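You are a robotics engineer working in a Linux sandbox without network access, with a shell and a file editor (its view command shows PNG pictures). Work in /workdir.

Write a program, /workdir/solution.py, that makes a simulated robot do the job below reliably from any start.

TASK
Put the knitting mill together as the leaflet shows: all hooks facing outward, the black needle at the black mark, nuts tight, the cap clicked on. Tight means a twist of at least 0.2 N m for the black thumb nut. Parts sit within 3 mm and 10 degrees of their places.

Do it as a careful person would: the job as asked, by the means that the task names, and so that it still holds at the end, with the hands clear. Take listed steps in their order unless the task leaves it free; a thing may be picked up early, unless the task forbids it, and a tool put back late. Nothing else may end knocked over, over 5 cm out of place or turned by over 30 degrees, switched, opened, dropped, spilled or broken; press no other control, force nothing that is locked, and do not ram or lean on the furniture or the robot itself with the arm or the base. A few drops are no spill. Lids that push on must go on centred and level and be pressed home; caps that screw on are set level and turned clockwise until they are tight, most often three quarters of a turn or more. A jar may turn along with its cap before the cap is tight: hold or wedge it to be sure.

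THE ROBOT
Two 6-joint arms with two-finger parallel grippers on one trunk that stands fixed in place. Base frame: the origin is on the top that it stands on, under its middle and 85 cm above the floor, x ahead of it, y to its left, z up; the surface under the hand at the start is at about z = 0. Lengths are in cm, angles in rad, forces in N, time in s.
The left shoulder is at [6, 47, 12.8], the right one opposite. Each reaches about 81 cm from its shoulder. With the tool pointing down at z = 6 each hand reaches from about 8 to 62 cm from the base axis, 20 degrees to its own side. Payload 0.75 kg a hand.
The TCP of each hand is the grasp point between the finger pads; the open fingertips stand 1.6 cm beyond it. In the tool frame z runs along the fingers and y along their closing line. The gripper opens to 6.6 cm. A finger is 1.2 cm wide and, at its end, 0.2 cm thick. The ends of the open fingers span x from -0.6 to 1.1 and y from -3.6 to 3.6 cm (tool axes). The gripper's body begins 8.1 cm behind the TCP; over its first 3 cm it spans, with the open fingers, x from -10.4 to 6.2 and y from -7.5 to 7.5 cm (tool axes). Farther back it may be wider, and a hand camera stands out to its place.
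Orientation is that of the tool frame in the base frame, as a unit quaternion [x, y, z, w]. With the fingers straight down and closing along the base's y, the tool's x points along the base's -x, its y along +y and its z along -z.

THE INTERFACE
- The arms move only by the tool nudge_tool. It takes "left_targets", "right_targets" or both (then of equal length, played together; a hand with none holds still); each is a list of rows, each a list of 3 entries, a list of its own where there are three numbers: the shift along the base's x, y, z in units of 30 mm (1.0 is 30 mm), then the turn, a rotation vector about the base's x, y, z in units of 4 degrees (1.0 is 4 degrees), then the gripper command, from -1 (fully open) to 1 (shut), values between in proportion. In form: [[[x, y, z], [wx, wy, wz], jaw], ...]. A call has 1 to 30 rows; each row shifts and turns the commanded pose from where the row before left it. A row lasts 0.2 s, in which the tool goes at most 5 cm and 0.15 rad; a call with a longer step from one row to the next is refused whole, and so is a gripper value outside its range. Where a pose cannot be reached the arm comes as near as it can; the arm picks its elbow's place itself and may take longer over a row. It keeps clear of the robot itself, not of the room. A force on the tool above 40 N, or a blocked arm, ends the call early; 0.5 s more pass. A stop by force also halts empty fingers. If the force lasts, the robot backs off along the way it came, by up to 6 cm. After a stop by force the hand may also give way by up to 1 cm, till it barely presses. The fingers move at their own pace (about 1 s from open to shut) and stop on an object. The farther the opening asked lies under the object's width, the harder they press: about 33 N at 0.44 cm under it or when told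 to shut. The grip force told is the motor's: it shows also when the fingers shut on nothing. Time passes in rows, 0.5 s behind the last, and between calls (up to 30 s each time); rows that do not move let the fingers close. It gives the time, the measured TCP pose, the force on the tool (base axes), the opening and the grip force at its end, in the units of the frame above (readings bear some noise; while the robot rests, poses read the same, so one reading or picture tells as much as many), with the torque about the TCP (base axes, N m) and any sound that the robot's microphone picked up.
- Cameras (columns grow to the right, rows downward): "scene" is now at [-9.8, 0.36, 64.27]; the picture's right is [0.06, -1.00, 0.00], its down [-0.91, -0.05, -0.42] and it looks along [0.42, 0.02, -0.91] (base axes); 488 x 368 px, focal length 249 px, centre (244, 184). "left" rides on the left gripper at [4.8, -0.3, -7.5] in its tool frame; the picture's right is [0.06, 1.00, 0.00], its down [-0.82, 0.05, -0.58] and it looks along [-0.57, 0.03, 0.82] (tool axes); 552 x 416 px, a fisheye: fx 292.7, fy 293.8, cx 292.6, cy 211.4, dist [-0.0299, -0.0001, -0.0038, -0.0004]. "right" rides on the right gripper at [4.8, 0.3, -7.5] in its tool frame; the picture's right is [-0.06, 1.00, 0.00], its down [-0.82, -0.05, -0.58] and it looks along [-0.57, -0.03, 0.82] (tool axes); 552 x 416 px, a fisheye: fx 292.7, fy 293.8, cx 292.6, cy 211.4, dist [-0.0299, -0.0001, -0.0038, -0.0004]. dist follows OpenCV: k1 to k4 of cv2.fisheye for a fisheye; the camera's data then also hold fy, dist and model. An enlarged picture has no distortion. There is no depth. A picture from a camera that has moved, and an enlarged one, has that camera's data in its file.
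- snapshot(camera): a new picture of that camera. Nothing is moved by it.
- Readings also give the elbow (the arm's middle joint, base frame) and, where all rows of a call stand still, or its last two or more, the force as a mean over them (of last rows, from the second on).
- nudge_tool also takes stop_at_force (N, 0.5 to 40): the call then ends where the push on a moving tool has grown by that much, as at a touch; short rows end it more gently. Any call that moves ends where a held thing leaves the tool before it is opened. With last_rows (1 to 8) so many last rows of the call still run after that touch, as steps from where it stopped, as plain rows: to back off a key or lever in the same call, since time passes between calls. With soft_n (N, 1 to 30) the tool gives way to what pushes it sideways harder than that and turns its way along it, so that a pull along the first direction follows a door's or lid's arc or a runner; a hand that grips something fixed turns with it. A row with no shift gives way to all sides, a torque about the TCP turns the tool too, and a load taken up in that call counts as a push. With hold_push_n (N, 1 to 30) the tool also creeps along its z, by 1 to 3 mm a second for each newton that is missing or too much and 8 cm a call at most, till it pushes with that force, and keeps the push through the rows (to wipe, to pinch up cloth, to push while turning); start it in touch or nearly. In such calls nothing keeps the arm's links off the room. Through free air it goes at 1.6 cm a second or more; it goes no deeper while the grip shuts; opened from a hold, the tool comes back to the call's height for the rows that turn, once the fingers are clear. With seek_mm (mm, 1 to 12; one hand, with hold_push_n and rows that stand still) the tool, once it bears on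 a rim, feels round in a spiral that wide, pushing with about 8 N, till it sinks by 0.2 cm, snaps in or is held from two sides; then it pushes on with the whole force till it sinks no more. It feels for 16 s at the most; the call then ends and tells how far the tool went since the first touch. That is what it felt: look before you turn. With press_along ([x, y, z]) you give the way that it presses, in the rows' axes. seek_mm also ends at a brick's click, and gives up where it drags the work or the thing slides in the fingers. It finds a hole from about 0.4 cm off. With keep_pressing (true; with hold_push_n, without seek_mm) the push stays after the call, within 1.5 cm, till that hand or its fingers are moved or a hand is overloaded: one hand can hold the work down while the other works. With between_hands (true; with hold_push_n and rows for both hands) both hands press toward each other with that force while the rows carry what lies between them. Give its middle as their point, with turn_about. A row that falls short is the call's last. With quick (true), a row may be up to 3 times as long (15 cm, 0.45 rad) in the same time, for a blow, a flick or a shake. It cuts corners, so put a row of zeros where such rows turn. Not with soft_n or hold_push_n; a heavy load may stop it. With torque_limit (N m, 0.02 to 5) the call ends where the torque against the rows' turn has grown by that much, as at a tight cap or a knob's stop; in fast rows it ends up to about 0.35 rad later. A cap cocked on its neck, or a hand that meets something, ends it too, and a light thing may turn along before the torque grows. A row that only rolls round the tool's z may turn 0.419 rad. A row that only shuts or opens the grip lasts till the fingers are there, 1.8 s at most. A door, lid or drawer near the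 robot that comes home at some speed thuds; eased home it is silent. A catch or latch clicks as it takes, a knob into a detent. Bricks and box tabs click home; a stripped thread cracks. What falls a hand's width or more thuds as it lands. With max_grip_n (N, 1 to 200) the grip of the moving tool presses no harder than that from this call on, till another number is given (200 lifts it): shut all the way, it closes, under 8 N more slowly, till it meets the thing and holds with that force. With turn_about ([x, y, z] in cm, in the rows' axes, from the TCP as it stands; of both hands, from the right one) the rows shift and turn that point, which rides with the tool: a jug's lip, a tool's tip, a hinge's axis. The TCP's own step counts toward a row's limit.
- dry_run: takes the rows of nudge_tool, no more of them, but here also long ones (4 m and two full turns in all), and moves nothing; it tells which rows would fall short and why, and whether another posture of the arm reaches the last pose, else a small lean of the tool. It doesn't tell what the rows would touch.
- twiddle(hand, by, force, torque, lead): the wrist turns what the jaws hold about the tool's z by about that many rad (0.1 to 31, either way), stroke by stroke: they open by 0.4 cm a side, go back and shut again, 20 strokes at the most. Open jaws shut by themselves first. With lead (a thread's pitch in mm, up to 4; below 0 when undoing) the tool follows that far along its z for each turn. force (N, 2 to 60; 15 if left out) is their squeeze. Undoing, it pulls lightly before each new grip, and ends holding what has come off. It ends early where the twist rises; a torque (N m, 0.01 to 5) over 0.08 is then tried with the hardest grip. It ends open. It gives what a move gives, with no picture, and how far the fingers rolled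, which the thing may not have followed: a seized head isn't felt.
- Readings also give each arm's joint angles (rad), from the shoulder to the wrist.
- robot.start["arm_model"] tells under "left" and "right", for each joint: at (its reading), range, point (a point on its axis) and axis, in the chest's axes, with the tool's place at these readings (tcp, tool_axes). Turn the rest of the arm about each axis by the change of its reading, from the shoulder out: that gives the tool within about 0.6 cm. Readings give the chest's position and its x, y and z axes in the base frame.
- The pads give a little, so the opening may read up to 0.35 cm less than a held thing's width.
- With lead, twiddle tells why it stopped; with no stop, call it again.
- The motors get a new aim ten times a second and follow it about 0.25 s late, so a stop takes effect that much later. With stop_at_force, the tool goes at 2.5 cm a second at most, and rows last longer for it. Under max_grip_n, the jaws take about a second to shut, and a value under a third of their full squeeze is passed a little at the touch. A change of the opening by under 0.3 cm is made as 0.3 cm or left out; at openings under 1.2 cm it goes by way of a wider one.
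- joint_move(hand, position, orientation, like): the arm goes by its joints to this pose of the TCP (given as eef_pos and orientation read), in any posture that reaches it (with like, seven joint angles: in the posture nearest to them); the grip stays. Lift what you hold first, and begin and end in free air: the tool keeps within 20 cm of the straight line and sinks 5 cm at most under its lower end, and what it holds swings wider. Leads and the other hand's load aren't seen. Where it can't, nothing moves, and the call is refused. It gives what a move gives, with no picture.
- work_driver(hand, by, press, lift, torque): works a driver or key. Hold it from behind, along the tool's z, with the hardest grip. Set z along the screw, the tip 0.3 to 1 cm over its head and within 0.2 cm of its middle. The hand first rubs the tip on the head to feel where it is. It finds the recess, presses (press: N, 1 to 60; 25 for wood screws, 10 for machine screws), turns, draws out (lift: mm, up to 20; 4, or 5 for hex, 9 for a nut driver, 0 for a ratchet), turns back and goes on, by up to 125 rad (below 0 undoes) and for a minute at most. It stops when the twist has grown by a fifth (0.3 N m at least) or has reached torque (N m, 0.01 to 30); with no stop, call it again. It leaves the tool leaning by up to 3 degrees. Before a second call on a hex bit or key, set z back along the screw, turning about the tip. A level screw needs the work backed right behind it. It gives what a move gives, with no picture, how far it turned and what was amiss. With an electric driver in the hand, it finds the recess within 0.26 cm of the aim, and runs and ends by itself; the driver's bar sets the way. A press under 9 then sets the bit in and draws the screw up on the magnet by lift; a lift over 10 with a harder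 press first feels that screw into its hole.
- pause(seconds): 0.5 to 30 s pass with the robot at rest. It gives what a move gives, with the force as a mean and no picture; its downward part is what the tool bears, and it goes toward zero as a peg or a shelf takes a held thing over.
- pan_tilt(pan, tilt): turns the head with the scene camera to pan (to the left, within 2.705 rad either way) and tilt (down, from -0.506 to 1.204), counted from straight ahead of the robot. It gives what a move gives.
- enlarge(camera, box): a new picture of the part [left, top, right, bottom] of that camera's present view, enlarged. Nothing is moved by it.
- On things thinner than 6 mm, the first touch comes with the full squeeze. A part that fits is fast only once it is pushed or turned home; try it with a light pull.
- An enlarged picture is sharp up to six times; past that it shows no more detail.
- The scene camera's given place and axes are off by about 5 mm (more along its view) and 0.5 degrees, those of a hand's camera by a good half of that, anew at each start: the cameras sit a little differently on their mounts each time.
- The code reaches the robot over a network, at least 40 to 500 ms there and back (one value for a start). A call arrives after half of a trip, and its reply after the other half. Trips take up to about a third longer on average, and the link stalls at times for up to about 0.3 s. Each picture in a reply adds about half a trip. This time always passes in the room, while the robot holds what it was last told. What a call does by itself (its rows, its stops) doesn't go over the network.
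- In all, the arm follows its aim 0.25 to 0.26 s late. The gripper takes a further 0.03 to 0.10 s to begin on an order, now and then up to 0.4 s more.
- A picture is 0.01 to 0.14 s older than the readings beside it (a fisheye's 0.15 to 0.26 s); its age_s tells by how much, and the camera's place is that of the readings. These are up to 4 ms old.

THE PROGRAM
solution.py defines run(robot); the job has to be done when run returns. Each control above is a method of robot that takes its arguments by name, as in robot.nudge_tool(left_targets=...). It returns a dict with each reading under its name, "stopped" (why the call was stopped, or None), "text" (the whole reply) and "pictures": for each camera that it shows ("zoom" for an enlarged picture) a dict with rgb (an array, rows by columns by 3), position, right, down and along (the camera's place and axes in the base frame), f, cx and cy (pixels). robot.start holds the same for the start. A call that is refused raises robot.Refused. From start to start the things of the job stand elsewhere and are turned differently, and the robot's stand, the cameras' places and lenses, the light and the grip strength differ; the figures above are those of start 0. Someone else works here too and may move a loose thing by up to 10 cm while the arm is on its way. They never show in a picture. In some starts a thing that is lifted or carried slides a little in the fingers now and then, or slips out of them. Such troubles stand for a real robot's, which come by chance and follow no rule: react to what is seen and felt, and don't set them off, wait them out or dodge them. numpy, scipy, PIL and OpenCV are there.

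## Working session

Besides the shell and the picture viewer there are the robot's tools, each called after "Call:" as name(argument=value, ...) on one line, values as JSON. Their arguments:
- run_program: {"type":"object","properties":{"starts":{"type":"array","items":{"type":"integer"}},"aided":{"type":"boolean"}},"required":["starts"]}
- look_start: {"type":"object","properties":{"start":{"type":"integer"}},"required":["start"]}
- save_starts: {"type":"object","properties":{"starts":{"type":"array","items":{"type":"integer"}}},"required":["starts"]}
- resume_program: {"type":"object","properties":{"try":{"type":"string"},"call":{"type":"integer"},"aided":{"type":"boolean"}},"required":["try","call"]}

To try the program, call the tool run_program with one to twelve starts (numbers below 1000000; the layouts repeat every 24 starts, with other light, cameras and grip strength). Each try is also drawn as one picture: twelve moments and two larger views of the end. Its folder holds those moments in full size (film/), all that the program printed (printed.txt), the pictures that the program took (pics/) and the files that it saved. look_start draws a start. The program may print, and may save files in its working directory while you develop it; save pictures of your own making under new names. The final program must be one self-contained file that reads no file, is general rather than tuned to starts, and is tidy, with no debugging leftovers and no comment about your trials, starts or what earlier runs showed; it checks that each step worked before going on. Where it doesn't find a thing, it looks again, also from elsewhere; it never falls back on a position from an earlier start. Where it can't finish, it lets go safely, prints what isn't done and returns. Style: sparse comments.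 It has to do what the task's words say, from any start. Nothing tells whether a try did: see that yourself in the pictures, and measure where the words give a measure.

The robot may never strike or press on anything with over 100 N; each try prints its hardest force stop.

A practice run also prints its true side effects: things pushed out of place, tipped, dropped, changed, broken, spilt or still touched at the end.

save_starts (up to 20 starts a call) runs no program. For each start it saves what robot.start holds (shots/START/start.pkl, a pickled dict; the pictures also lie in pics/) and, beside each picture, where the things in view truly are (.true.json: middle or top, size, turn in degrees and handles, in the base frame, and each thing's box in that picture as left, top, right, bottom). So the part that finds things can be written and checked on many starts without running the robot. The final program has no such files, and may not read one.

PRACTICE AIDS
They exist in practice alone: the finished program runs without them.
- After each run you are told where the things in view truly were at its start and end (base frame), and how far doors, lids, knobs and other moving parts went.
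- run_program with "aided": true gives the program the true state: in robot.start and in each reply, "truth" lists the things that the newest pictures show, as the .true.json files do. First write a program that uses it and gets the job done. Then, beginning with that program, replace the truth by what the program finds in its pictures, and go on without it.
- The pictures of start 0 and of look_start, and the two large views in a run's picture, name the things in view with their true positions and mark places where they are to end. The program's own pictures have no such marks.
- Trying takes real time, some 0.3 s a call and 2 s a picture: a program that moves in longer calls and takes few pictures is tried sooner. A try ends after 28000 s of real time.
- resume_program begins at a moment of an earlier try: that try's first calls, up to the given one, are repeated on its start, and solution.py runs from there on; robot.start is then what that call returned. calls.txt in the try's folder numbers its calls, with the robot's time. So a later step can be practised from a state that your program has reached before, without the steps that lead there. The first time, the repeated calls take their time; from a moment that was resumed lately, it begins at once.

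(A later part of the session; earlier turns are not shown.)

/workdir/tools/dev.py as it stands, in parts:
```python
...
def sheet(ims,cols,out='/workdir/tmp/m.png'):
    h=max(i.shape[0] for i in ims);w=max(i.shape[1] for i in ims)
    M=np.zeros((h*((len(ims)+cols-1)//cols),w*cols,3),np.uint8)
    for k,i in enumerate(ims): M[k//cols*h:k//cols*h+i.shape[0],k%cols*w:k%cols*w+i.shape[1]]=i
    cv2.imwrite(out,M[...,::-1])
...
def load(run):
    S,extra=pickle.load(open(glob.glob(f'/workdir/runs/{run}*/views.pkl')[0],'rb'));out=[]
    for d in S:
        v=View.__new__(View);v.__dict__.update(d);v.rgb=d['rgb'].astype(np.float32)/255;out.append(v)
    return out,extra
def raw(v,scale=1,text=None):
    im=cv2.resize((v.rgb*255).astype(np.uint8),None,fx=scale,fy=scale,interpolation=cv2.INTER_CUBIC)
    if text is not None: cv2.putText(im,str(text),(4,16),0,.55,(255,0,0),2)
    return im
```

```bash
cd /workdir && cat src/c_kit.py src/d_arm.py src/e_find.py exp/log.py
```

```text
# ---------------------------------------------------------------- the kit's shapes

def prism(outline, low, high):
    return np.array([[x, y, z] for z in (low, high) for x, y in outline])


def box(x, y, z):
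    return np.array([[a, b, c] for a in x for b in y for c in z], float)


def disc(radius, low, high, sides=32, at=(0, 0)):
    return prism(radius * radial(np.arange(sides) * 2 * np.pi / sides)[:, :2] + at, low, high)


def rounded(x, y, radius):
    a = np.linspace(0, np.pi / 2, 6)
    return [(cx + sx * radius * (np.cos(t) - 1), cy + sy * radius * (np.sin(t) - 1))
            for cx, sx in zip(x, (-1, 1)) for cy, sy in zip(y, (-1, 1)) for t in a]


def hole(corners, colour="hole", traced=True, step=0.15):
    return Solid(corners, colour, step=step, traced=traced)


SLOTS = [pose(4.8 * radial(k * 30 * DEG) + 7.1 * Z, rot(Z * k * 30 * DEG)) for k in range(12)]
MARKED = 6
MILL = [
    Solid(disc(5.75, 2.3, 7.1, 48), "white", step=0.2, holes=[
        hole(disc(3.6, 2.3, 7.1, 48), "white"),
        *(hole(put(T, box((-0.45, 0.45), (-0.35, 0.35), (-3, 0))), traced=k != MARKED)
          for k, T in enumerate(SLOTS))]),
    Solid(prism(rounded((-8.75, 8.75), (-12.1, 12.1), 2.0), 1.0, 2.3), "pink", step=0.2),
]


# ---------------------------------------------------------------- the arms

OPEN = 6.6
FRICTION = np.array([3, 20, 7, 5, 6, 5]) * 1e-3  # rad by which a moving joint trails its command


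class Arm:
    """One arm, moved in true poses.

    It learns two things as it works: how far the joints, the shoulder and the
    camera truly lie from their readings, and how far the joints trail their commands.
    """

    def __init__(self, robot, side):
        self.robot, self.side = robot, side
        start = robot.start
        model, chest = start["arm_model"][side], np.array(start["chest position"])
        self.joints = [i for i, axis in enumerate(model["axis"]) if any(axis)]
        self.axes = unit(np.array(model["axis"])[self.joints])
        self.points = np.array(model["point"])[self.joints] + chest
        self.zero = np.array(model["at"])[self.joints]
        self.limits = np.array(model["range"])[self.joints] + [0.04, -0.04]
        self.limits[2, 0] = 0.42
        self.tip = pose(model["tcp"] + chest, Rotation.from_matrix(np.transpose(model["tool_axes"])).as_matrix())
        self.sign = np.sign(self.points[0, 1])
        self.note(start)
        self.lens = inv(self.read) @ View(start["pictures"][side]).T
        self.jaw = OPEN
        # joint offsets, give under load, shoulder's place, camera's shift and turn
        self.errors = np.zeros(21)
        self.error_prior = np.diag(np.r_[np.full(6, 3 * DEG), np.array([1, 1, 2, 8, 4, 1]) * 1e-3,
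                                         0.8, 0.8, 0.25, np.full(3, 0.3), np.full(3, 0.4 * DEG)] ** -2.0)
        self.sightings = []
        # command's offset, sag under load, friction, friction under load, local rest
        self.lag = np.r_[np.zeros(12), FRICTION, np.zeros(12)]
        self.lag_cov = np.diag(np.r_[np.zeros(6), np.array([0, 1.5, 3, 6, 6, 0]) * 1e-3, FRICTION / 2,
                                     np.array([0, 1.5, 1.5, 0, 0, 0]) * 1e-3, np.full(6, 3e-3)] ** 2)
        self.anchor()

    def note(self, reply):
        self.reply = reply
        self.read = pose(reply[self.side + "_eef_pos"],
                         Rotation.from_quat(reply[self.side + "_orientation"]).as_matrix())
        self.q = self.solve(self.read, np.array(reply[self.side + "_joint angles"])[self.joints])
        self.width = reply[self.side + "_grip_width"]

    def anchor(self):
        """Starts the record of the command anew, after a call that has moved it on its own."""
        self.command, self.aim = self.read, self.q
        self.lag[:6] = self.lag_cov[:6] = self.lag_cov[:, :6] = 0
        self.lag_cov[:6, :6] = np.linalg.inv(spread(0.6, 0.7))

    def chain(self, q):
        """The tool's pose, its Jacobian and a rough gravity torque at each joint."""
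        T, axes, points = np.eye(4), [], []
        for axis, point, angle in zip(self.axes, self.points, q - self.zero):
            axes.append(T[:3, :3] @ axis)
            points.append(put(T, point))
            R = rot(axis * angle)
            T = T @ pose(point - R @ point, R)
        T, axes, points = T @ self.tip, np.array(axes), np.array(points)
        mass = np.array([0, 0, 0.7, 0.6, 0.3, 0.8])
        lever = np.array([mass[j:] @ (points[j:] - points[j]) for j in range(6)])
        load = (np.cross(lever, -0.1 * Z) * axes).sum(1)
        return T, np.r_[np.cross(axes, T[:3, 3] - points).T, axes.T], load

    def solve(self, T, q):
        for _ in range(40):
            now, J, _ = self.chain(q)
            step = np.linalg.lstsq(J, gap(now, T), rcond=None)[0]
            q = q + step / max(1, abs(step).max() / 0.4)
            if abs(step).max() < 1e-4:
                return q
        return None

    def bent(self, q):
        return q + self.errors[:6] + self.errors[6:12] * (self.chain(q)[2] - [0, 5, 3, 0, 0, 0])

    def true(self, q=None):
        return moved(self.chain(self.bent(self.q if q is None else q))[0], self.errors[12:15])

    def mount(self):
        return moved(self.lens, self.errors[15:])

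    def angles(self, T, near=None):
        """The readings at which the tool truly is at T, or None if that is out of reach."""
        if near is None:
            across = T[:2, 3] - self.points[0, :2]
            waist = heading(across) * self.axes[0, 2]
            near = np.array([waist, 0, 1.5, 0, 1.6, 0])
            turned = self.chain(near)[0]
            near[5] = heading(turned[:3, :3].T @ T[:3, 0]) * (self.chain(near)[1][3:, 5] @ turned[:3, 2])
        goal = self.solve(moved(T, -self.errors[12:15]), near)
        if goal is None:
            return None
        q = 2 * goal - self.bent(goal)
        q = wrap(q + goal - self.bent(q))
        return q if (q > self.limits[:, 0]).all() and (q < self.limits[:, 1]).all() else None

    def reaches(self, *poses):
        return all(self.angles(T) is not None for T in poses)

    def trail(self, q, way):
        _, J, load = self.chain(q)
        return np.c_[np.linalg.inv(J), np.diag(load), np.diag(way),
                     np.diag(way * (abs(load) - 5)), np.eye(6)]

    def path(self, targets, speed):
        qs, T0 = [self.q], self.true()
        for T1 in targets:
            q0, q1 = qs[-1], self.angles(T1)
            if q1 is None:
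                raise Trouble(f"the {self.side} hand cannot reach {T1[:3, 3].round(1)}")
            turn = abs(q1 - q0)
            count = int(max(norm(gap(T0, T1)[:3]) / speed, (turn[5] + turn[0]) / 0.1 if turn[5] > 0.3 else 0,
                            norm(gap(T0, T1)[3:]) / 0.1, turn[:5].max() / 0.13)) + 1
            for s in np.arange(1, count + 1) / count:
                blend = q0 + s * (q1 - q0)
                T = pose(T0[:3, 3] + s * (T1[:3, 3] - T0[:3, 3]), self.true(blend)[:3, :3])
                q = self.angles(T, blend)
                qs.append(blend if q is None else q)
            T0 = T1
        return qs

    def row(self, d=np.zeros(6)):
        return [(d[:3] / 3).tolist(), (d[3:] / (4 * DEG)).tolist(), float(np.clip(1 - 2 * self.jaw / OPEN, -1, 1))]

    def send(self, rows, **options):
        for i in range(0, len(rows), 30):
            self.note(self.robot.nudge_tool(**{self.side + "_targets": rows[i:i + 30]}, **options))
            if self.reply["stopped"] or "as far as" in self.reply["text"]:
                self.anchor()
                return False
        return True

    def go(self, *targets, speed=3.0, free=True, still=1, **options):
        """Moves along straight lines; tells whether the call ran through."""
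        qs = self.path(targets, speed)
        centre = self.trail(self.q, np.zeros(6)) @ self.lag
        band = self.trail(self.q, np.ones(6)) @ self.lag - centre
        way = np.clip((self.aim - self.q - centre) / np.maximum(band, 1e-3), -1, 1)
        rows, edge, driven = [], self.q, np.zeros(6, bool)
        for q in qs[1:]:
            going = abs(q - edge) > 5e-4
            way, edge, driven = np.where(going, np.sign(q - edge), way), np.where(going, q, edge), driven | going
            self.aim = q + self.trail(q, way) @ self.lag
            T = self.chain(self.aim)[0]
            d = gap(self.command, T)
            parts = int(max(norm(d[:3]) / 4.9, norm(d[3:]) / 0.148)) + 1
            rows += [self.row(d / parts)] * parts
            self.command = T
        before = self.q
        if not self.send(rows + [self.row()] * still, **options):
            return False
        if free:
            self.learn_lag(self.trail(self.q, way)[driven], (self.aim - self.q)[driven], norm(self.q[:5] - before[:5]))
        return True

    def learn_lag(self, H, seen, travel):
        self.lag_cov[24:, 24:] += np.eye(6) * (0.7e-3 ** 2 + 4e-3 ** 2 * min(travel, 1))
        gain = self.lag_cov @ H.T @ np.linalg.inv(H @ self.lag_cov @ H.T + np.eye(len(H)) * 1.2e-3 ** 2)
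        self.lag = self.lag + gain @ (seen - H @ self.lag)
        self.lag_cov = self.lag_cov - gain @ H @ self.lag_cov

    def settle(self, T, within=0.06, tries=4, point=(0, 0, 0)):
        """Goes to T and corrects until a point of the tool is near enough to its place."""
        for _ in range(tries):
            self.go(T)
            miss = put(self.true(), point) - put(T, point)
            if norm(miss * [1, 1, 0.5]) < within:
                break
        return miss

    def grip(self, width, force=None):
        self.jaw = width
        self.send([self.row()] * 2, **({} if force is None else {"max_grip_n": force}))
        return self.width

    def look(self, around=None, zoom=2.0):
        """A picture from the hand's camera, enlarged about a point if one is given."""
        if around is None:
            view = View(self.robot.snapshot(camera=self.side)["pictures"][self.side])
            self.read = view.T @ inv(self.lens)
        else:
            whole = View(self.robot.start["pictures"][self.side])
            whole.T = self.true() @ self.mount()
            half = whole.size / zoom / 2
            middle = np.clip(whole.project(around), half, whole.size - half)
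            corners = np.r_[middle - half, middle + half].round().astype(int).tolist()
            view = View(self.robot.enlarge(camera=self.side, box=corners)["pictures"]["zoom"])
            self.read = moved(self.read, view.T[:3, 3] - (self.read @ self.lens)[:3, 3])
        self.q = self.solve(self.read, self.q)
        view.q, view.crop, view.width = self.q, inv(self.read @ self.lens) @ view.T, self.width
        return self.place(view)

    def place(self, view):
        view.tool = self.true(view.q)
        view.T = view.tool @ self.mount() @ view.crop
        view.hands = []
        return view

    def calibrate(self, view, fit, mill):
        """Takes in where a picture showed the mill, and refits the arm's errors to all such pictures."""
        cov = np.linalg.inv(fit.info + spread(5, 20))
        lever = np.eye(6)
        lever[:3, 3:] = np.cross(np.eye(3), fit.T[:3, 3] - view.T[:3, 3]).T
        cov += lever @ np.linalg.inv(spread(0.02, 0.06)) @ lever.T
        self.sightings.append((view.q, view.crop @ inv(view.T) @ fit.T, np.linalg.inv(cov)))
        for _ in range(3):
            H, pull = self.error_prior.copy(), -self.error_prior @ self.errors
            for q, seen, info in self.sightings:
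                tool, joints, _ = self.chain(self.bent(q))
                tool = moved(tool, self.errors[12:15])
                eye = tool @ self.mount()
                there = eye @ seen
                R, J = tool[:3, :3], joints.copy()
                J[:3] += np.cross(joints[3:].T, there[:3, 3] - tool[:3, 3]).T
                J = np.c_[J, J * (self.chain(q)[2] - [0, 5, 3, 0, 0, 0]), np.eye(6, 3), np.r_[R, 0 * R],
                          np.r_[np.cross(R.T, there[:3, 3] - eye[:3, 3]).T, R]]
                miss = gap(there, mill)
                info = info / (1 + miss @ info @ miss / 30)
                H, pull = H + J.T @ info @ J, pull + J.T @ info @ miss
            self.errors = self.errors + np.linalg.solve(H, pull)
        self.place(view)


# ---------------------------------------------------------------- finding things

def blobs(mask, least):
    labels, count = ndimage.label(mask)
    found = [np.argwhere(labels[s] == i + 1)[:, ::-1] + (s[1].start, s[0].start)
             for i, s in enumerate(ndimage.find_objects(labels))]
    return sorted((b for b in found if len(b) >= least), key=len, reverse=True)


def circle(P):
    fit = np.linalg.lstsq(np.c_[2 * P[:, :2], np.ones(len(P))], (P[:, :2] ** 2).sum(1), rcond=None)[0]
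    return fit[:2], float(np.sqrt(abs(fit[2] + fit[:2] @ fit[:2])))


def spot_drum(view, yaw):
    """The mill's pose from the slots in a view, turned by less than 15 degrees from yaw."""
    light = cv2.GaussianBlur(view.rgb.min(2), (0, 0), 0.7)
    top = SLOTS[0][2, 3]
    best = []
    for level in np.percentile(light, 98.5) * np.array([0.85, 0.75, 0.65]):
        white = (light > level) & (likeness("white", view.rgb) > 0.2)
        for ring in blobs(white, 400)[:5]:
            mask = np.zeros_like(white)
            mask[ring[:, 1], ring[:, 0]] = True
            spots = []
            for b in blobs(ndimage.binary_fill_holes(mask) & ~mask, 6):
                size = np.ptp(view.on_plane(b, top), axis=0).max()
                if 0.3 < size < 1.4 and light[b[:, 1], b[:, 0]].mean() < 0.8 * level:
                    spots.append(b.mean(0))
            while len(spots) > max(5, len(best)):
                P = view.on_plane(np.array(spots), top)
                middle, radius = circle(P)
                off = abs(np.linalg.norm(P[:, :2] - middle, axis=1) - radius)
                if off.max() < 0.25 and 4 < radius < 5.7:
                    best = spots
                    break
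                spots.pop(off.argmax())
    if not best:
        return None
    P = view.on_plane(np.array(best), top)
    middle = circle(P)[0]
    angles = np.arctan2(*(P[:, :2] - middle).T[::-1]) - yaw
    twist = np.angle(np.exp(12j * angles).sum()) / 12
    slots = np.array([SLOTS[k % 12][:3, 3] for k in np.round((angles - twist) / (30 * DEG)).astype(int)])
    guess = pose([*middle, 0], rot(Z * (yaw + twist)))
    prior = np.linalg.cholesky(spread(2, 5)).T * 0.3
    d = least_squares(lambda d: np.r_[(view.project(put(moved(guess, d), slots)) - best).ravel(), prior @ d],
                      np.zeros(6), loss="soft_l1", f_scale=0.3).x
    return moved(guess, d)


import pickle, time
np.set_printoptions(precision=2, suppress=True, linewidth=200)
def hand(p,yaw=0,lean=0,side=0): return pose(p,rot(Z*yaw*DEG)@rot(X*side*DEG)@rot(-Y*lean*DEG)@DOWN)
SAVED=[]
def keep(v,tag,**k):
    d=dict(v.__dict__);d['rgb']=(v.rgb*255).round().astype(np.uint8);d['hands']=[];d['tag']=tag;d.update(k);SAVED.append(d);return v
def dump(extra=None): pickle.dump((SAVED,extra),open('views.pkl','wb'))
```

```bash
cd /workdir && cat tools/dev.py tools/g4.py tools/mock.py tools/mont.py; tail -60 solution.py
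```

```text
import pickle,sys,glob,json
from scipy.optimize import least_squares
for f in ('a_geom','b_vision','c_kit'): exec(open(f'/workdir/src/{f}.py').read())
np.set_printoptions(precision=3, suppress=True, linewidth=200)
def oldviews(path):
    L=pickle.load(open(path,'rb'));out=[];last=None
    for n,k,r in L:
        if 'left_eef_pos' in r: last=r
        if n in('snapshot','enlarge'):
            c=View(list(r['pictures'].values())[0]);c.name=k['camera'];c.r=last;c.zoom=n=='enlarge';c.hands=[];out.append(c)
    return L,out
def overlay(view,things,scale=3,box=None,fit=None):
    im=cv2.resize((view.rgb*255).clip(0,255).astype(np.uint8),None,fx=scale,fy=scale,interpolation=cv2.INTER_CUBIC)
    for i,(s,T) in enumerate(things):
        _,uv,*_=contour(view,s,T,view.hands+things[:i]+things[i+1:])
        for u in (uv+.5)*scale-.5: cv2.circle(im,tuple(np.round(u*16).astype(int)),10,(0,0,255),-1,cv2.LINE_AA,4)
    if box is not None: im=im[int(box[1]*scale):int(box[3]*scale),int(box[0]*scale):int(box[2]*scale)]
    return im
def sheet(ims,cols,out='/workdir/tmp/m.png'):
    h=max(i.shape[0] for i in ims);w=max(i.shape[1] for i in ims)
    M=np.zeros((h*((len(ims)+cols-1)//cols),w*cols,3),np.uint8)
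    for k,i in enumerate(ims): M[k//cols*h:k//cols*h+i.shape[0],k%cols*w:k%cols*w+i.shape[1]]=i
    cv2.imwrite(out,M[...,::-1])
def ortho(view,z,xr,yr,res=40):
    xx,yy=np.meshgrid(np.arange(xr[1],xr[0],-1/res),np.arange(yr[1],yr[0],-1/res),indexing='ij')
    im=(view.sample(view.project(np.stack([xx,yy,0*xx+z],-1)))*255).astype(np.uint8)
    for x in range(int(np.ceil(xr[0])),int(xr[1])+1):
        for y in range(int(np.ceil(yr[0])),int(yr[1])+1):
            cv2.circle(im,(int((yr[1]-y)*res),int((xr[1]-x)*res)),1,(0,0,255),-1)
    return im
def allsolids(shape): return [x for s in shape for x in [s]+list(s.holes)]
def refine(build,par,obs,fixed=(),rounds=3,reach=3,sig=0.3,quiet=False):
    """obs: list of dict(views,T,prior,others); build(par)->shape"""
    names=[k for k in par if k not in fixed];par=dict(par);par0=dict(par)
    for it in range(rounds):
        shape=build(par);S=allsolids(shape);C=np.concatenate([s.corners for s in S])
        dC=np.array([(np.concatenate([s.corners for s in allsolids(build({**par,k:par[k]+1e-3}))])-C)/1e-3 for k in names])
        PP=[];DD=[];o0=0
        for s in S:
            n=len(s.corners)
            for P,run in s.edges[:,:2]:
                v=s.corners-P;t=v@unit(run);on=np.linalg.norm(v-t[:,None]*unit(run),axis=1)<1e-4
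                i=np.where(on&(t<0),t,-1e9).argmax();j=np.where(on&(t>0),t,1e9).argmin();w=-t[i]/(t[j]-t[i])
                PP.append(P);DD.append((1-w)*dC[:,o0+i]+w*dC[:,o0+j])
            o0+=n
        from scipy.spatial import cKDTree
        tree=cKDTree(PP);DD=np.array(DD);n=len(names)+1
        H=np.diag([sig**-2]*(n-1)+[1.]);g=np.r_[[(par0[k]-par[k])/sig**2 for k in names],0];e2=0;ws=0
        for o in obs:
            o.setdefault('T0',o['T'])
            f=Fit(o['views'],shape,o['T0'],o['prior'],o.get('others',()),reaches=(reach+2,reach,reach),start=o['T']);o['T']=f.T;o['fit']=f
            if not hasattr(f,'found'): continue
            J=[];M=[];W=[]
            for view,local,target,normal,w,con in f.found:
                P=put(f.T,local);uv=view.project(P)
                G=1e3*np.stack([((view.project(P+1e-3*e)-uv)*normal).sum(1) for e in np.eye(3)],1)
                D=DD[tree.query(local)[1]]@f.T[:3,:3].T
                J.append(np.c_[np.einsum('nkj,nj->nk',D,G),con,G,np.cross(P-f.T[:3,3],G)]);m=((target-uv)*normal).sum(1)
                M.append(m);W.append(w/(1+(m/(reach/2.5))**2)**2)
            J=np.concatenate(J);M=np.concatenate(M);W=np.concatenate(W)
            A=J.T@(J*W[:,None]);b=J.T@(M*W);A[n:,n:]+=o['prior'];b[n:]+=o['prior']@gap(f.T,o['T0'])
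            K=A[:n,n:]@np.linalg.inv(A[n:,n:]);H+=A[:n,:n]-K@A[n:,:n];g+=b[:n]-K@b[n:];e2+=W@M**2;ws+=W.sum()
        d=np.linalg.solve(H,g)
        for k,x in zip(names,d): par[k]+=x
        if not quiet: print('round',it,'rms %.3f'%np.sqrt(e2/ws),'bias px %.2f'%d[-1],'step %.3f'%abs(d[:-1]).max())
    sd=np.sqrt(np.diag(np.linalg.inv(H)))
    print(', '.join('%s=%.3f(%.0f)'%(k,par[k],1000*s) for k,s in zip(names,sd)))
    return par
def load(run):
    S,extra=pickle.load(open(glob.glob(f'/workdir/runs/{run}*/views.pkl')[0],'rb'));out=[]
    for d in S:
        v=View.__new__(View);v.__dict__.update(d);v.rgb=d['rgb'].astype(np.float32)/255;out.append(v)
    return out,extra
def raw(v,scale=1,text=None):
    im=cv2.resize((v.rgb*255).astype(np.uint8),None,fx=scale,fy=scale,interpolation=cv2.INTER_CUBIC)
    if text is not None: cv2.putText(im,str(text),(4,16),0,.55,(255,0,0),2)
    return im
exec(open('/workdir/tools/dev.py').read())
L,V=oldviews('runs/006_start0/log.pkl')
D=pickle.load(open('tmp/slots.pkl','rb'))
class P(dict): __getattr__=dict.__getitem__
def build(p):
    p=P(p)
    slots=[hole(put(spin(k*30*DEG),box((p.r-p.sr/2,p.r+p.sr/2),(-p.st/2,p.st/2),(4,p.top))),traced=k!=6,step=0.2) for k in range(12)]
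    drum=Solid(disc(p.R,p.deck,p.top,48),'white',slots+[hole(disc(p.Ri,p.deck,p.top,48),'white',step=.3)],step=.3)
    plate=Solid(prism(rounded((p.x0,p.x1),(p.y0,p.y1),p.rc),p.low,p.deck),'pink',step=.3)
    T=pose([p.sx,p.sy,0],rot(Z*p.sa))
    sock=Solid(put(T,disc(p.sR,p.deck,p.sz)),'pink',[hole(put(T,box((-p.sw/2,p.sw/2),(-p.sw/2,p.sw/2),(3,p.sz))))])
    return [drum,plate,sock]
par=dict(r=4.8,sr=.9,st=.65,top=7.1,R=5.7,Ri=3.6,deck=2.1,x0=-8.5,x1=8.5,y0=-12,y1=12.1,rc=1.5,low=0.95,sx=6.2,sy=4.9,sa=38*DEG,sR=1.1,sz=6.1,sw=1.0)
a=np.radians(np.arange(12)*30);S=np.c_[4.8*np.cos(a),4.8*np.sin(a),np.full(12,7.1)]
obs=[]
for i,k,uv in D[::2]:
    v=V[i];M=pose([24,0,0])
    o=least_squares(lambda x:(v.project(put(moved(M,x),S[k]))-uv).ravel(),np.zeros(6),loss='soft_l1')
    if np.sqrt((o.fun**2).mean())<.3: obs.append(dict(views=[v],T=moved(M,o.x),prior=spread(1,5)))
par=refine(build,par,obs,fixed=('r','top'),rounds=4)
print([round(o['fit'].share,2) for o in obs])
sh=build(par)
f=Fit([V[0]],sh,pose([23.6,.67,0]),spread(1,1));print(f.share,gap(np.eye(4),f.T))
sheet([overlay(obs[3]['views'][0],[(sh,obs[3]['T'])],2,(100,0,500,330)),overlay(obs[15]['views'][0],[(sh,obs[15]['T'])],2,(100,0,500,330)),overlay(V[0],[(sh,f.T)],1.7)],2)
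pickle.dump((par,[(V.index(o['views'][0]),o['T']) for o in obs],f.T),open('tmp/mill.pkl','wb'))
"""kinematic stand-in for the robot: catches crashes and unreachable poses, no real pictures"""
import runpy,pickle,sys,copy,os
import numpy as np
G=runpy.run_path('/workdir/solution.py')
pose,moved,gap,Rotation=G['pose'],G['moved'],G['gap'],G['Rotation']
class Mock:
    class Refused(Exception): pass
    def __init__(s,n=0):
        s.start=pickle.load(open(f'/workdir/shots/{n}/start.pkl','rb'));s.r=dict(s.start)
        s.a={h:G['Arm'](s,h) for h in('left','right')};s.C={h:a.read for h,a in s.a.items()};s.q={h:a.q for h,a in s.a.items()};s.t=0
    def nudge_tool(s,**k):
        r=dict(s.r);r['text']=''
        for h,a in s.a.items():
            rows=k.get(h+'_targets',[]);assert len(rows)<=30
            for row in rows:
                d=np.r_[np.array(row[0])*3,np.radians(row[1])*4];assert np.linalg.norm(d[:3])<=5 and np.linalg.norm(d[3:])<=.15
                s.C[h]=moved(s.C[h],d);qc=a.solve(s.C[h],s.q[h]);b=np.array([3,22,7,5,6,5])*1e-3;qc=qc+np.array([0,8,14,0,-5,0])*1e-3
                s.q[h]=np.clip(s.q[h],qc-b,qc+b);r[h+'_grip_width']=(1-row[2])*3.3;s.t+=.2
            T=a.chain(s.q[h])[0];r[h+'_eef_pos']=T[:3,3].tolist();r[h+'_orientation']=Rotation.from_matrix(T[:3,:3]).as_quat().tolist();r[h+'_joint angles']=np.insert(s.q[h],2,0).tolist()
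        s.t+=.7;r['t']=round(s.t,1);s.r=r;return r
    def pic(s,camera):
        p=dict(s.start['pictures'][camera])
        if camera in s.a:
            a=s.a[camera];T=a.chain(s.q[camera])[0]@a.lens;p.update(position=T[:3,3],right=T[:3,0],down=T[:3,1],along=T[:3,2])
        return p
    def snapshot(s,camera): return {'pictures':{camera:s.pic(camera)}}
    def enlarge(s,camera,box): return {'pictures':{'zoom':s.pic(camera)}}
    def pan_tilt(s,**k): return s.r
os.makedirs('/workdir/tmp/mock',exist_ok=True);os.chdir('/workdir/tmp/mock')
G['run'](Mock())
import sys
from PIL import Image, ImageDraw
def mont(files,out,cols=2,scale=1.0,label=True):
    ims=[Image.open(f).convert('RGB') for f in files]
    ims=[i.resize((int(i.width*scale),int(i.height*scale)),Image.LANCZOS) for i in ims]
    w=max(i.width for i in ims);h=max(i.height for i in ims)
    rows=(len(ims)+cols-1)//cols
    M=Image.new('RGB',(w*cols,h*rows))
    d=ImageDraw.Draw(M)
    for k,(i,f) in enumerate(zip(ims,files)):
        M.paste(i,((k%cols)*w,(k//cols)*h))
        if label: d.text(((k%cols)*w+3,(k//cols)*h+3),f.split('/')[-1],fill=(255,255,0))
    M.save(out)
if __name__=='__main__':
    mont(sys.argv[4:],sys.argv[1],int(sys.argv[2]),float(sys.argv[3]))
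                    break
                spots.pop(off.argmax())
    if not best:
        return None
    P = view.on_plane(np.array(best), top)
    middle = circle(P)[0]
    angles = np.arctan2(*(P[:, :2] - middle).T[::-1]) - yaw
    twist = np.angle(np.exp(12j * angles).sum()) / 12
    slots = np.array([SLOTS[k % 12][:3, 3] for k in np.round((angles - twist) / (30 * DEG)).astype(int)])
    guess = pose([*middle, 0], rot(Z * (yaw + twist)))
    prior = np.linalg.cholesky(spread(2, 5)).T * 0.3
    d = least_squares(lambda d: np.r_[(view.project(put(moved(guess, d), slots)) - best).ravel(), prior @ d],
                      np.zeros(6), loss="soft_l1", f_scale=0.3).x
    return moved(guess, d)


import pickle, time
np.set_printoptions(precision=2, suppress=True, linewidth=200)
def hand(p,yaw=0,lean=0,side=0): return pose(p,rot(Z*yaw*DEG)@rot(X*side*DEG)@rot(-Y*lean*DEG)@DOWN)
SAVED=[]
def keep(v,tag,**k):
    d=dict(v.__dict__);d['rgb']=(v.rgb*255).round().astype(np.uint8);d['hands']=[];d['tag']=tag;d.update(k);SAVED.append(d);return v
def dump(extra=None): pickle.dump((SAVED,extra),open('views.pkl','wb'))
def run(robot):
    L,R=Arm(robot,'left'),Arm(robot,'right')
    M=pose([24,0,0])
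    def go(a,T,**k):
        a.go(T,still=2,**k);print(a.side,a.reply['t'],T[:3,3],'miss mm/deg',gap(T,a.true())*np.r_[[10]*3,[57.3]*3],a.reply['stopped'])
    def cal(a,first=False):
        v=a.look();g=spot_drum(v,0) if first else M
        if g is None: g=M
        f=Fit([v],MILL,g,spread(1,3),reaches=(4,2.5,2) if first else (7,4,2.5,2))
        keep(v,'cal',side=a.side,fit=f.T,info=f.info)
        e=gap(M,f.T)
        if f.count>100: a.calibrate(v,f,M)
        print('  cal share %.2f n %d bloom %.2f'%(f.share,f.count,f.bloom),'pre-err mm/deg',e*np.r_[[10]*3,[57.3]*3])
    def zoom(a,P,z,tag): keep(a.look(np.array(P,float),z),tag,side=a.side)
    try:
      R.go(raised(R.true(),5));R.go(hand([28,-32,34]))
      for a in (L,R):
        s=a.sign
        def H(p,yaw=0,lean=0,side=0): return hand([p[0],s*p[1],p[2]],s*yaw,lean,s*side)
        go(a,H([24,12,24],-90))
        for i,T in enumerate((H([24,7,21],-90),H([22,4,18],0,0,-10),H([27,4,17],-160),H([20,2,14],40,10),H([24,6,15],-90,-10),H([14,24,17],-60,20),H([34,22,15],-115,25),H([12,12,16],-40,15),H([10,31,15],-65,25))):
            go(a,T);cal(a,i<3)
        print(a.errors[:6]/DEG,a.errors[6:12]/DEG,a.errors[12:18],a.errors[18:]/DEG)
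        go(a,H([40,20,16],-90))
        for w in (6.6,4.5,2.5,1.0,0):
            a.grip(w);keep(a.look(),'finger',side=a.side);print(w,a.width)
            if w in (2.5,0): zoom(a,put(a.true(),[0,0,0.5]),3,'fingerzoom')
        a.grip(6.6)
        for T,Ps in ((H([22,4,16],0),[([27,3*s,6],2.5),([29,-8.4,5] if s<0 else [31,5,5],4)]),(H([24,8,14],-90),[([24,2*s,6],2.5),([19,8.4,5] if s>0 else [18,-7,5],4),([26,10,2.6] if s>0 else [29,-8.4,5],4)]),(H([27,6,15],-150),[([24,0,6],2),([19,8.4,5] if s>0 else [18,-7,5],4),([26,10,2.6] if s>0 else [29,-8.4,5],4)]),(H([16,14,10],-50,20),[([24,0,5],2),([19,8.4,5] if s>0 else [18,-7,5],4),([26,10,2.6] if s>0 else [29,-8.4,5],4)]),(H([36,13,9],-120,20),[([24,0,5],2),([31,5,5] if s>0 else [29,-8.4,5],4)])):
            go(a,at_height(T,max(T[2,3],15)));go(a,T);cal(a)
            for P,z in Ps: zoom(a,P,z,'mill')
            go(a,raised(T,2.5))
        print(a.errors[:6]/DEG,a.errors[6:12]/DEG,a.errors[12:18],a.errors[18:]/DEG)
        print('lag',a.lag[:6],a.lag[6:].reshape(4,6)*1000)
        go(a,H([26,32,25]))
    finally:
      dump({a.side:(a.errors,a.sightings,a.lens) for a in (L,R)})
```

View /workdir/start0/pics/000_scene.png

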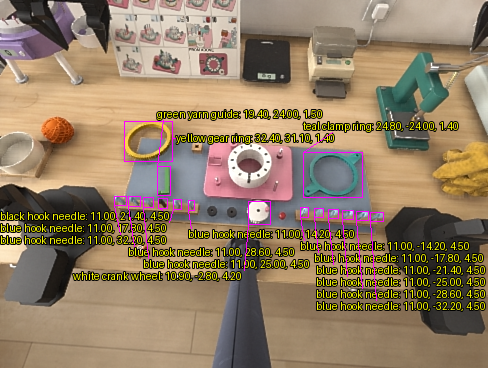

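```bash
cd /workdir && cat > tmp/a.py <<'E'
exec(open('/workdir/tools/dev.py').read())
V,ex=load('009')
for i,v in enumerate(V): print(i,v.tag,v.side,v.size,v.T[:3,3].round(1),round(v.width,2))
M=[i for i,v in enumerate(V) if v.tag=='mill' and v.side=='left']
sheet([raw(V[i],1,i) for i in M[:12]],3)
E
python3 tmp/a.py; cat shots/0/pics/*scene*.true.json | head -c 4000
```

```text
0 cal left [552 416] [23.7 12.  28.5] 6.6
1 cal left [552 416] [17.2  4.6 24.3] 6.6
2 cal left [552 416] [31.9  6.  24.2] 6.6
3 cal left [552 416] [15.2 -2.  20.2] 6.6
4 cal left [552 416] [23.7  9.6 23.4] 6.6
5 cal left [552 416] [10.1 30.4 22.8] 6.6
6 cal left [552 416] [37.2 29.7 19.9] 6.6
7 cal left [552 416] [ 6.5 16.3 21.9] 6.6
8 cal left [552 416] [ 6.3 37.9 19.8] 6.6
9 finger left [552 416] [40.  25.5 23.9] 6.6
10 finger left [552 416] [40.  25.5 23.9] 4.5
11 finger left [552 416] [40.  25.5 23.9] 2.5
12 fingerzoom left [552 552] [40.  25.5 23.9] 2.5
13 finger left [552 416] [40.  25.5 23.9] 1.0
14 finger left [552 416] [40.  25.5 23.9] 0.0
15 fingerzoom left [552 552] [40.  25.5 23.9] 0.0
16 cal left [552 416] [16.9  3.9 23.7] 6.6
17 mill left [552 552] [16.9  3.9 23.7] 6.6
18 mill left [552 552] [16.9  3.9 23.7] 6.6
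19 cal left [552 416] [24.  13.3 21.9] 6.6
20 mill left [552 552] [24.  13.3 21.9] 6.6
21 mill left [552 552] [24.  13.3 21.9] 6.6
22 mill left [552 552] [24.  13.3 21.9] 6.6
23 cal left [552 416] [31.3  8.8 22.5] 6.6
24 mill left [552 552] [31.3  8.8 22.5] 6.6
25 mill left [552 552] [31.3  8.8 22.5] 6.6
26 mill left [552 552] [31.3  8.8 22.5] 6.6
27 cal left [552 416] [11.1 19.7 15.3] 6.6
28 mill left [552 552] [11.1 19.7 15.3] 6.6
29 mill left [552 552] [11.1 19.7 15.3] 6.6
30 mill left [552 552] [11.1 19.7 15.3] 6.6
31 cal left [552 416] [39.7 19.7 14.5] 6.6
32 mill left [552 552] [39.7 19.6 14.5] 6.6
33 mill left [552 552] [39.7 19.6 14.5] 6.6
34 cal right [552 416] [ 23.9 -11.8  28.6] 6.6
35 cal right [552 416] [16.9 -5.  24.9] 6.6
36 cal right [552 416] [31.8 -6.  24.8] 6.6
37 cal right [552 416] [15.3  1.9 20.3] 6.6
38 cal right [552 416] [23.4 -9.4 23.6] 6.6
39 cal right [552 416] [ 10.5 -30.3  22.9] 6.6
40 cal right [552 416] [ 37.  -29.1  19.5] 6.6
41 cal right [552 416] [  6.6 -16.2  22. ] 6.6
42 cal right [552 416] [  6.3 -37.8  20.3] 6.6
43 finger right [552 416] [ 40.  -25.   23.6] 6.6
44 finger right [552 416] [ 40.  -24.9  23.6] 4.5
45 finger right [552 416] [ 40.  -24.9  23.6] 2.5
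46 fingerzoom right [552 552] [ 40.  -24.9  23.6] 2.5
47 finger right [552 416] [ 40.  -24.9  23.6] 1.0
48 finger right [552 416] [ 40.  -24.9  23.6] 0.0
49 fingerzoom right [552 552] [ 40.1 -24.9  23.6] 0.0
50 cal right [552 416] [16.9 -3.7 23.4] 6.6
51 mill right [552 552] [16.9 -3.7 23.4] 6.6
52 mill right [552 552] [16.9 -3.7 23.4] 6.6
53 cal right [552 416] [ 23.8 -13.   21.7] 6.6
54 mill right [552 552] [ 23.8 -13.1  21.7] 6.6
55 mill right [552 552] [ 23.8 -13.1  21.7] 6.6
56 mill right [552 552] [ 23.8 -13.1  21.7] 6.6
57 cal right [552 416] [31.1 -8.6 22.8] 6.6
58 mill right [552 552] [31.1 -8.6 22.8] 6.6
59 mill right [552 552] [31.1 -8.6 22.8] 6.6
60 mill right [552 552] [31.1 -8.6 22.8] 6.6
61 cal right [552 416] [ 11.1 -19.4  15.3] 6.6
62 mill right [552 552] [ 11.1 -19.4  15.3] 6.6
63 mill right [552 552] [ 11.1 -19.4  15.3] 6.6
64 mill right [552 552] [ 11.1 -19.4  15.3] 6.6
65 cal right [552 416] [ 39.5 -19.4  14.5] 6.6
66 mill right [552 552] [ 39.4 -19.3  14.5] 6.6
67 mill right [552 552] [ 39.4 -19.3  14.5] 6.6
{"time_s": 0.0, "things": [{"name": "yellow gear ring", "centre": [32.4, 31.1, 1.4], "size": [14.0, 14.0, 1.4], "yaw": -71.0, "tilt": 6, "foot_top_z": [-0.2, 2.9], "box": [124, 121, 172, 161]}, {"name": "teal clamp ring", "centre": [24.8, -24.0, 1.4], "size": [22.2, 13.8, 1.0], "yaw": -50.0, "tilt": 0, "foot_top_z": [0.9, 1.9], "box": [303, 152, 362, 197]}, {"name": "black hook needle", "centre": [11.0, 21.4, 4.5], "size": [1.3, 0.6, 7.1], "yaw": -180.0, "tilt": 0, "foot_top_z": [0.9, 8.0], "box": [158, 198, 167, 208]}, {"name": "blue hook needle", "centre": [11.0, 17.8, 4.5], "size": [1.3, 0.6, 7.1], "yaw": -180.0, "tilt": 0, "foot_top_z": [0.9, 8.0], "box": [173, 199, 181, 209]}, {"name": "blue hook needle", "centre": [11.0, 14.2, 4.5], "size":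 [1.3, 0.6, 7.1], "yaw": -180.0, "tilt": 0, "foot_top_z": [0.9, 8.0], "box": [188, 200, 194, 210]}, {"name": "blue hook needle", "centre": [11.0, -14.2, 4.5], "size": [1.3, 0.6, 7.1], "yaw": -180.0, "tilt": 0, "foot_top_z": [0.9, 8.0], "box": [300, 207, 308, 217]}, {"name": "blue hook needle", "centre": [11.0, -17.8, 4.5], "size": [1.3, 0.6, 7.1], "yaw": -180.0, "tilt": 0, "foot_top_z": [0.9, 8.0], "box": [314, 208, 323, 217]}, {"name": "blue hook needle", "centre": [11.0, -21.4, 4.5], "size": [1.3, 0.6, 7.1], "yaw": -180.0, "tilt": 0, "foot_top_z": [0.9, 8.0], "box": [328, 209, 338, 218]}, {"name": "blue hook needle", "centre": [11.0, -25.0, 4.5], "size": [1.3, 0.6, 7.1], "yaw": -180.0, "tilt": 0, "foot_top_z": [0.9, 8.0], "box": [342, 210, 353, 219]}, {"name": "blue hook needle", "centre": [11.0, -28.6, 4.5], "size": [1.3, 0.6, 7.1], "yaw": -180.0, "tilt": 0, "foot_top_z": [0.9, 8.0], "box": [356, 211, 368, 220]}, {"name": "blue hook needle", "centre": [11.0, -32.2, 4.5], "size": [1.3, 0.6, 7.1], "yaw": -180.0, "tilt": 0, "foot_top_z": [0.9, 8.0], "box": [370, 212, 383, 221]}, {"name": "blue hook needle", "centre": [11.0, 32.2, 4.5], "size": [1.3, 0.6, 7.1], "yaw": -180.0, "tilt": 0, "foot_top_z": [0.9, 8.0], "box": [114, 196, 126, 205]}, {"name": "blue hook needle", "centre": [11.0, 28.6, 4.5], "size": [1.3, 0.6, 7.1], "yaw": -180.0, "tilt": 0, "foot_top_z": [0.9, 8.0], "box": [128, 196, 140, 206]}, {"name": "blue hook needle", "centre": [11.0, 25.0, 4.5], "size": [1.3, 0.6, 7.1], "yaw": -180.0, "tilt": 0, "foot_top_z": [0.9, 8.0], "box": [143, 197, 153, 207]}, {"name": "white crank wheel", "centre": [10.9, -2.8, 4.2], "size": [5.4, 5.4, 6.6], "yaw": -90.0, "tilt": 0, "foot_top_z": [0.9, 7.5], "box": [248, 201, 270, 224]}, {"name": "green yarn guide", "centre": [19.4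, 24.0, 1.5], "size": [3.2, 1.3, 8.5], "yaw": -78.0, "tilt": 90, "foot_top_z": [0.8, 2.2], "box": [157, 166, 170, 195]}]}
```

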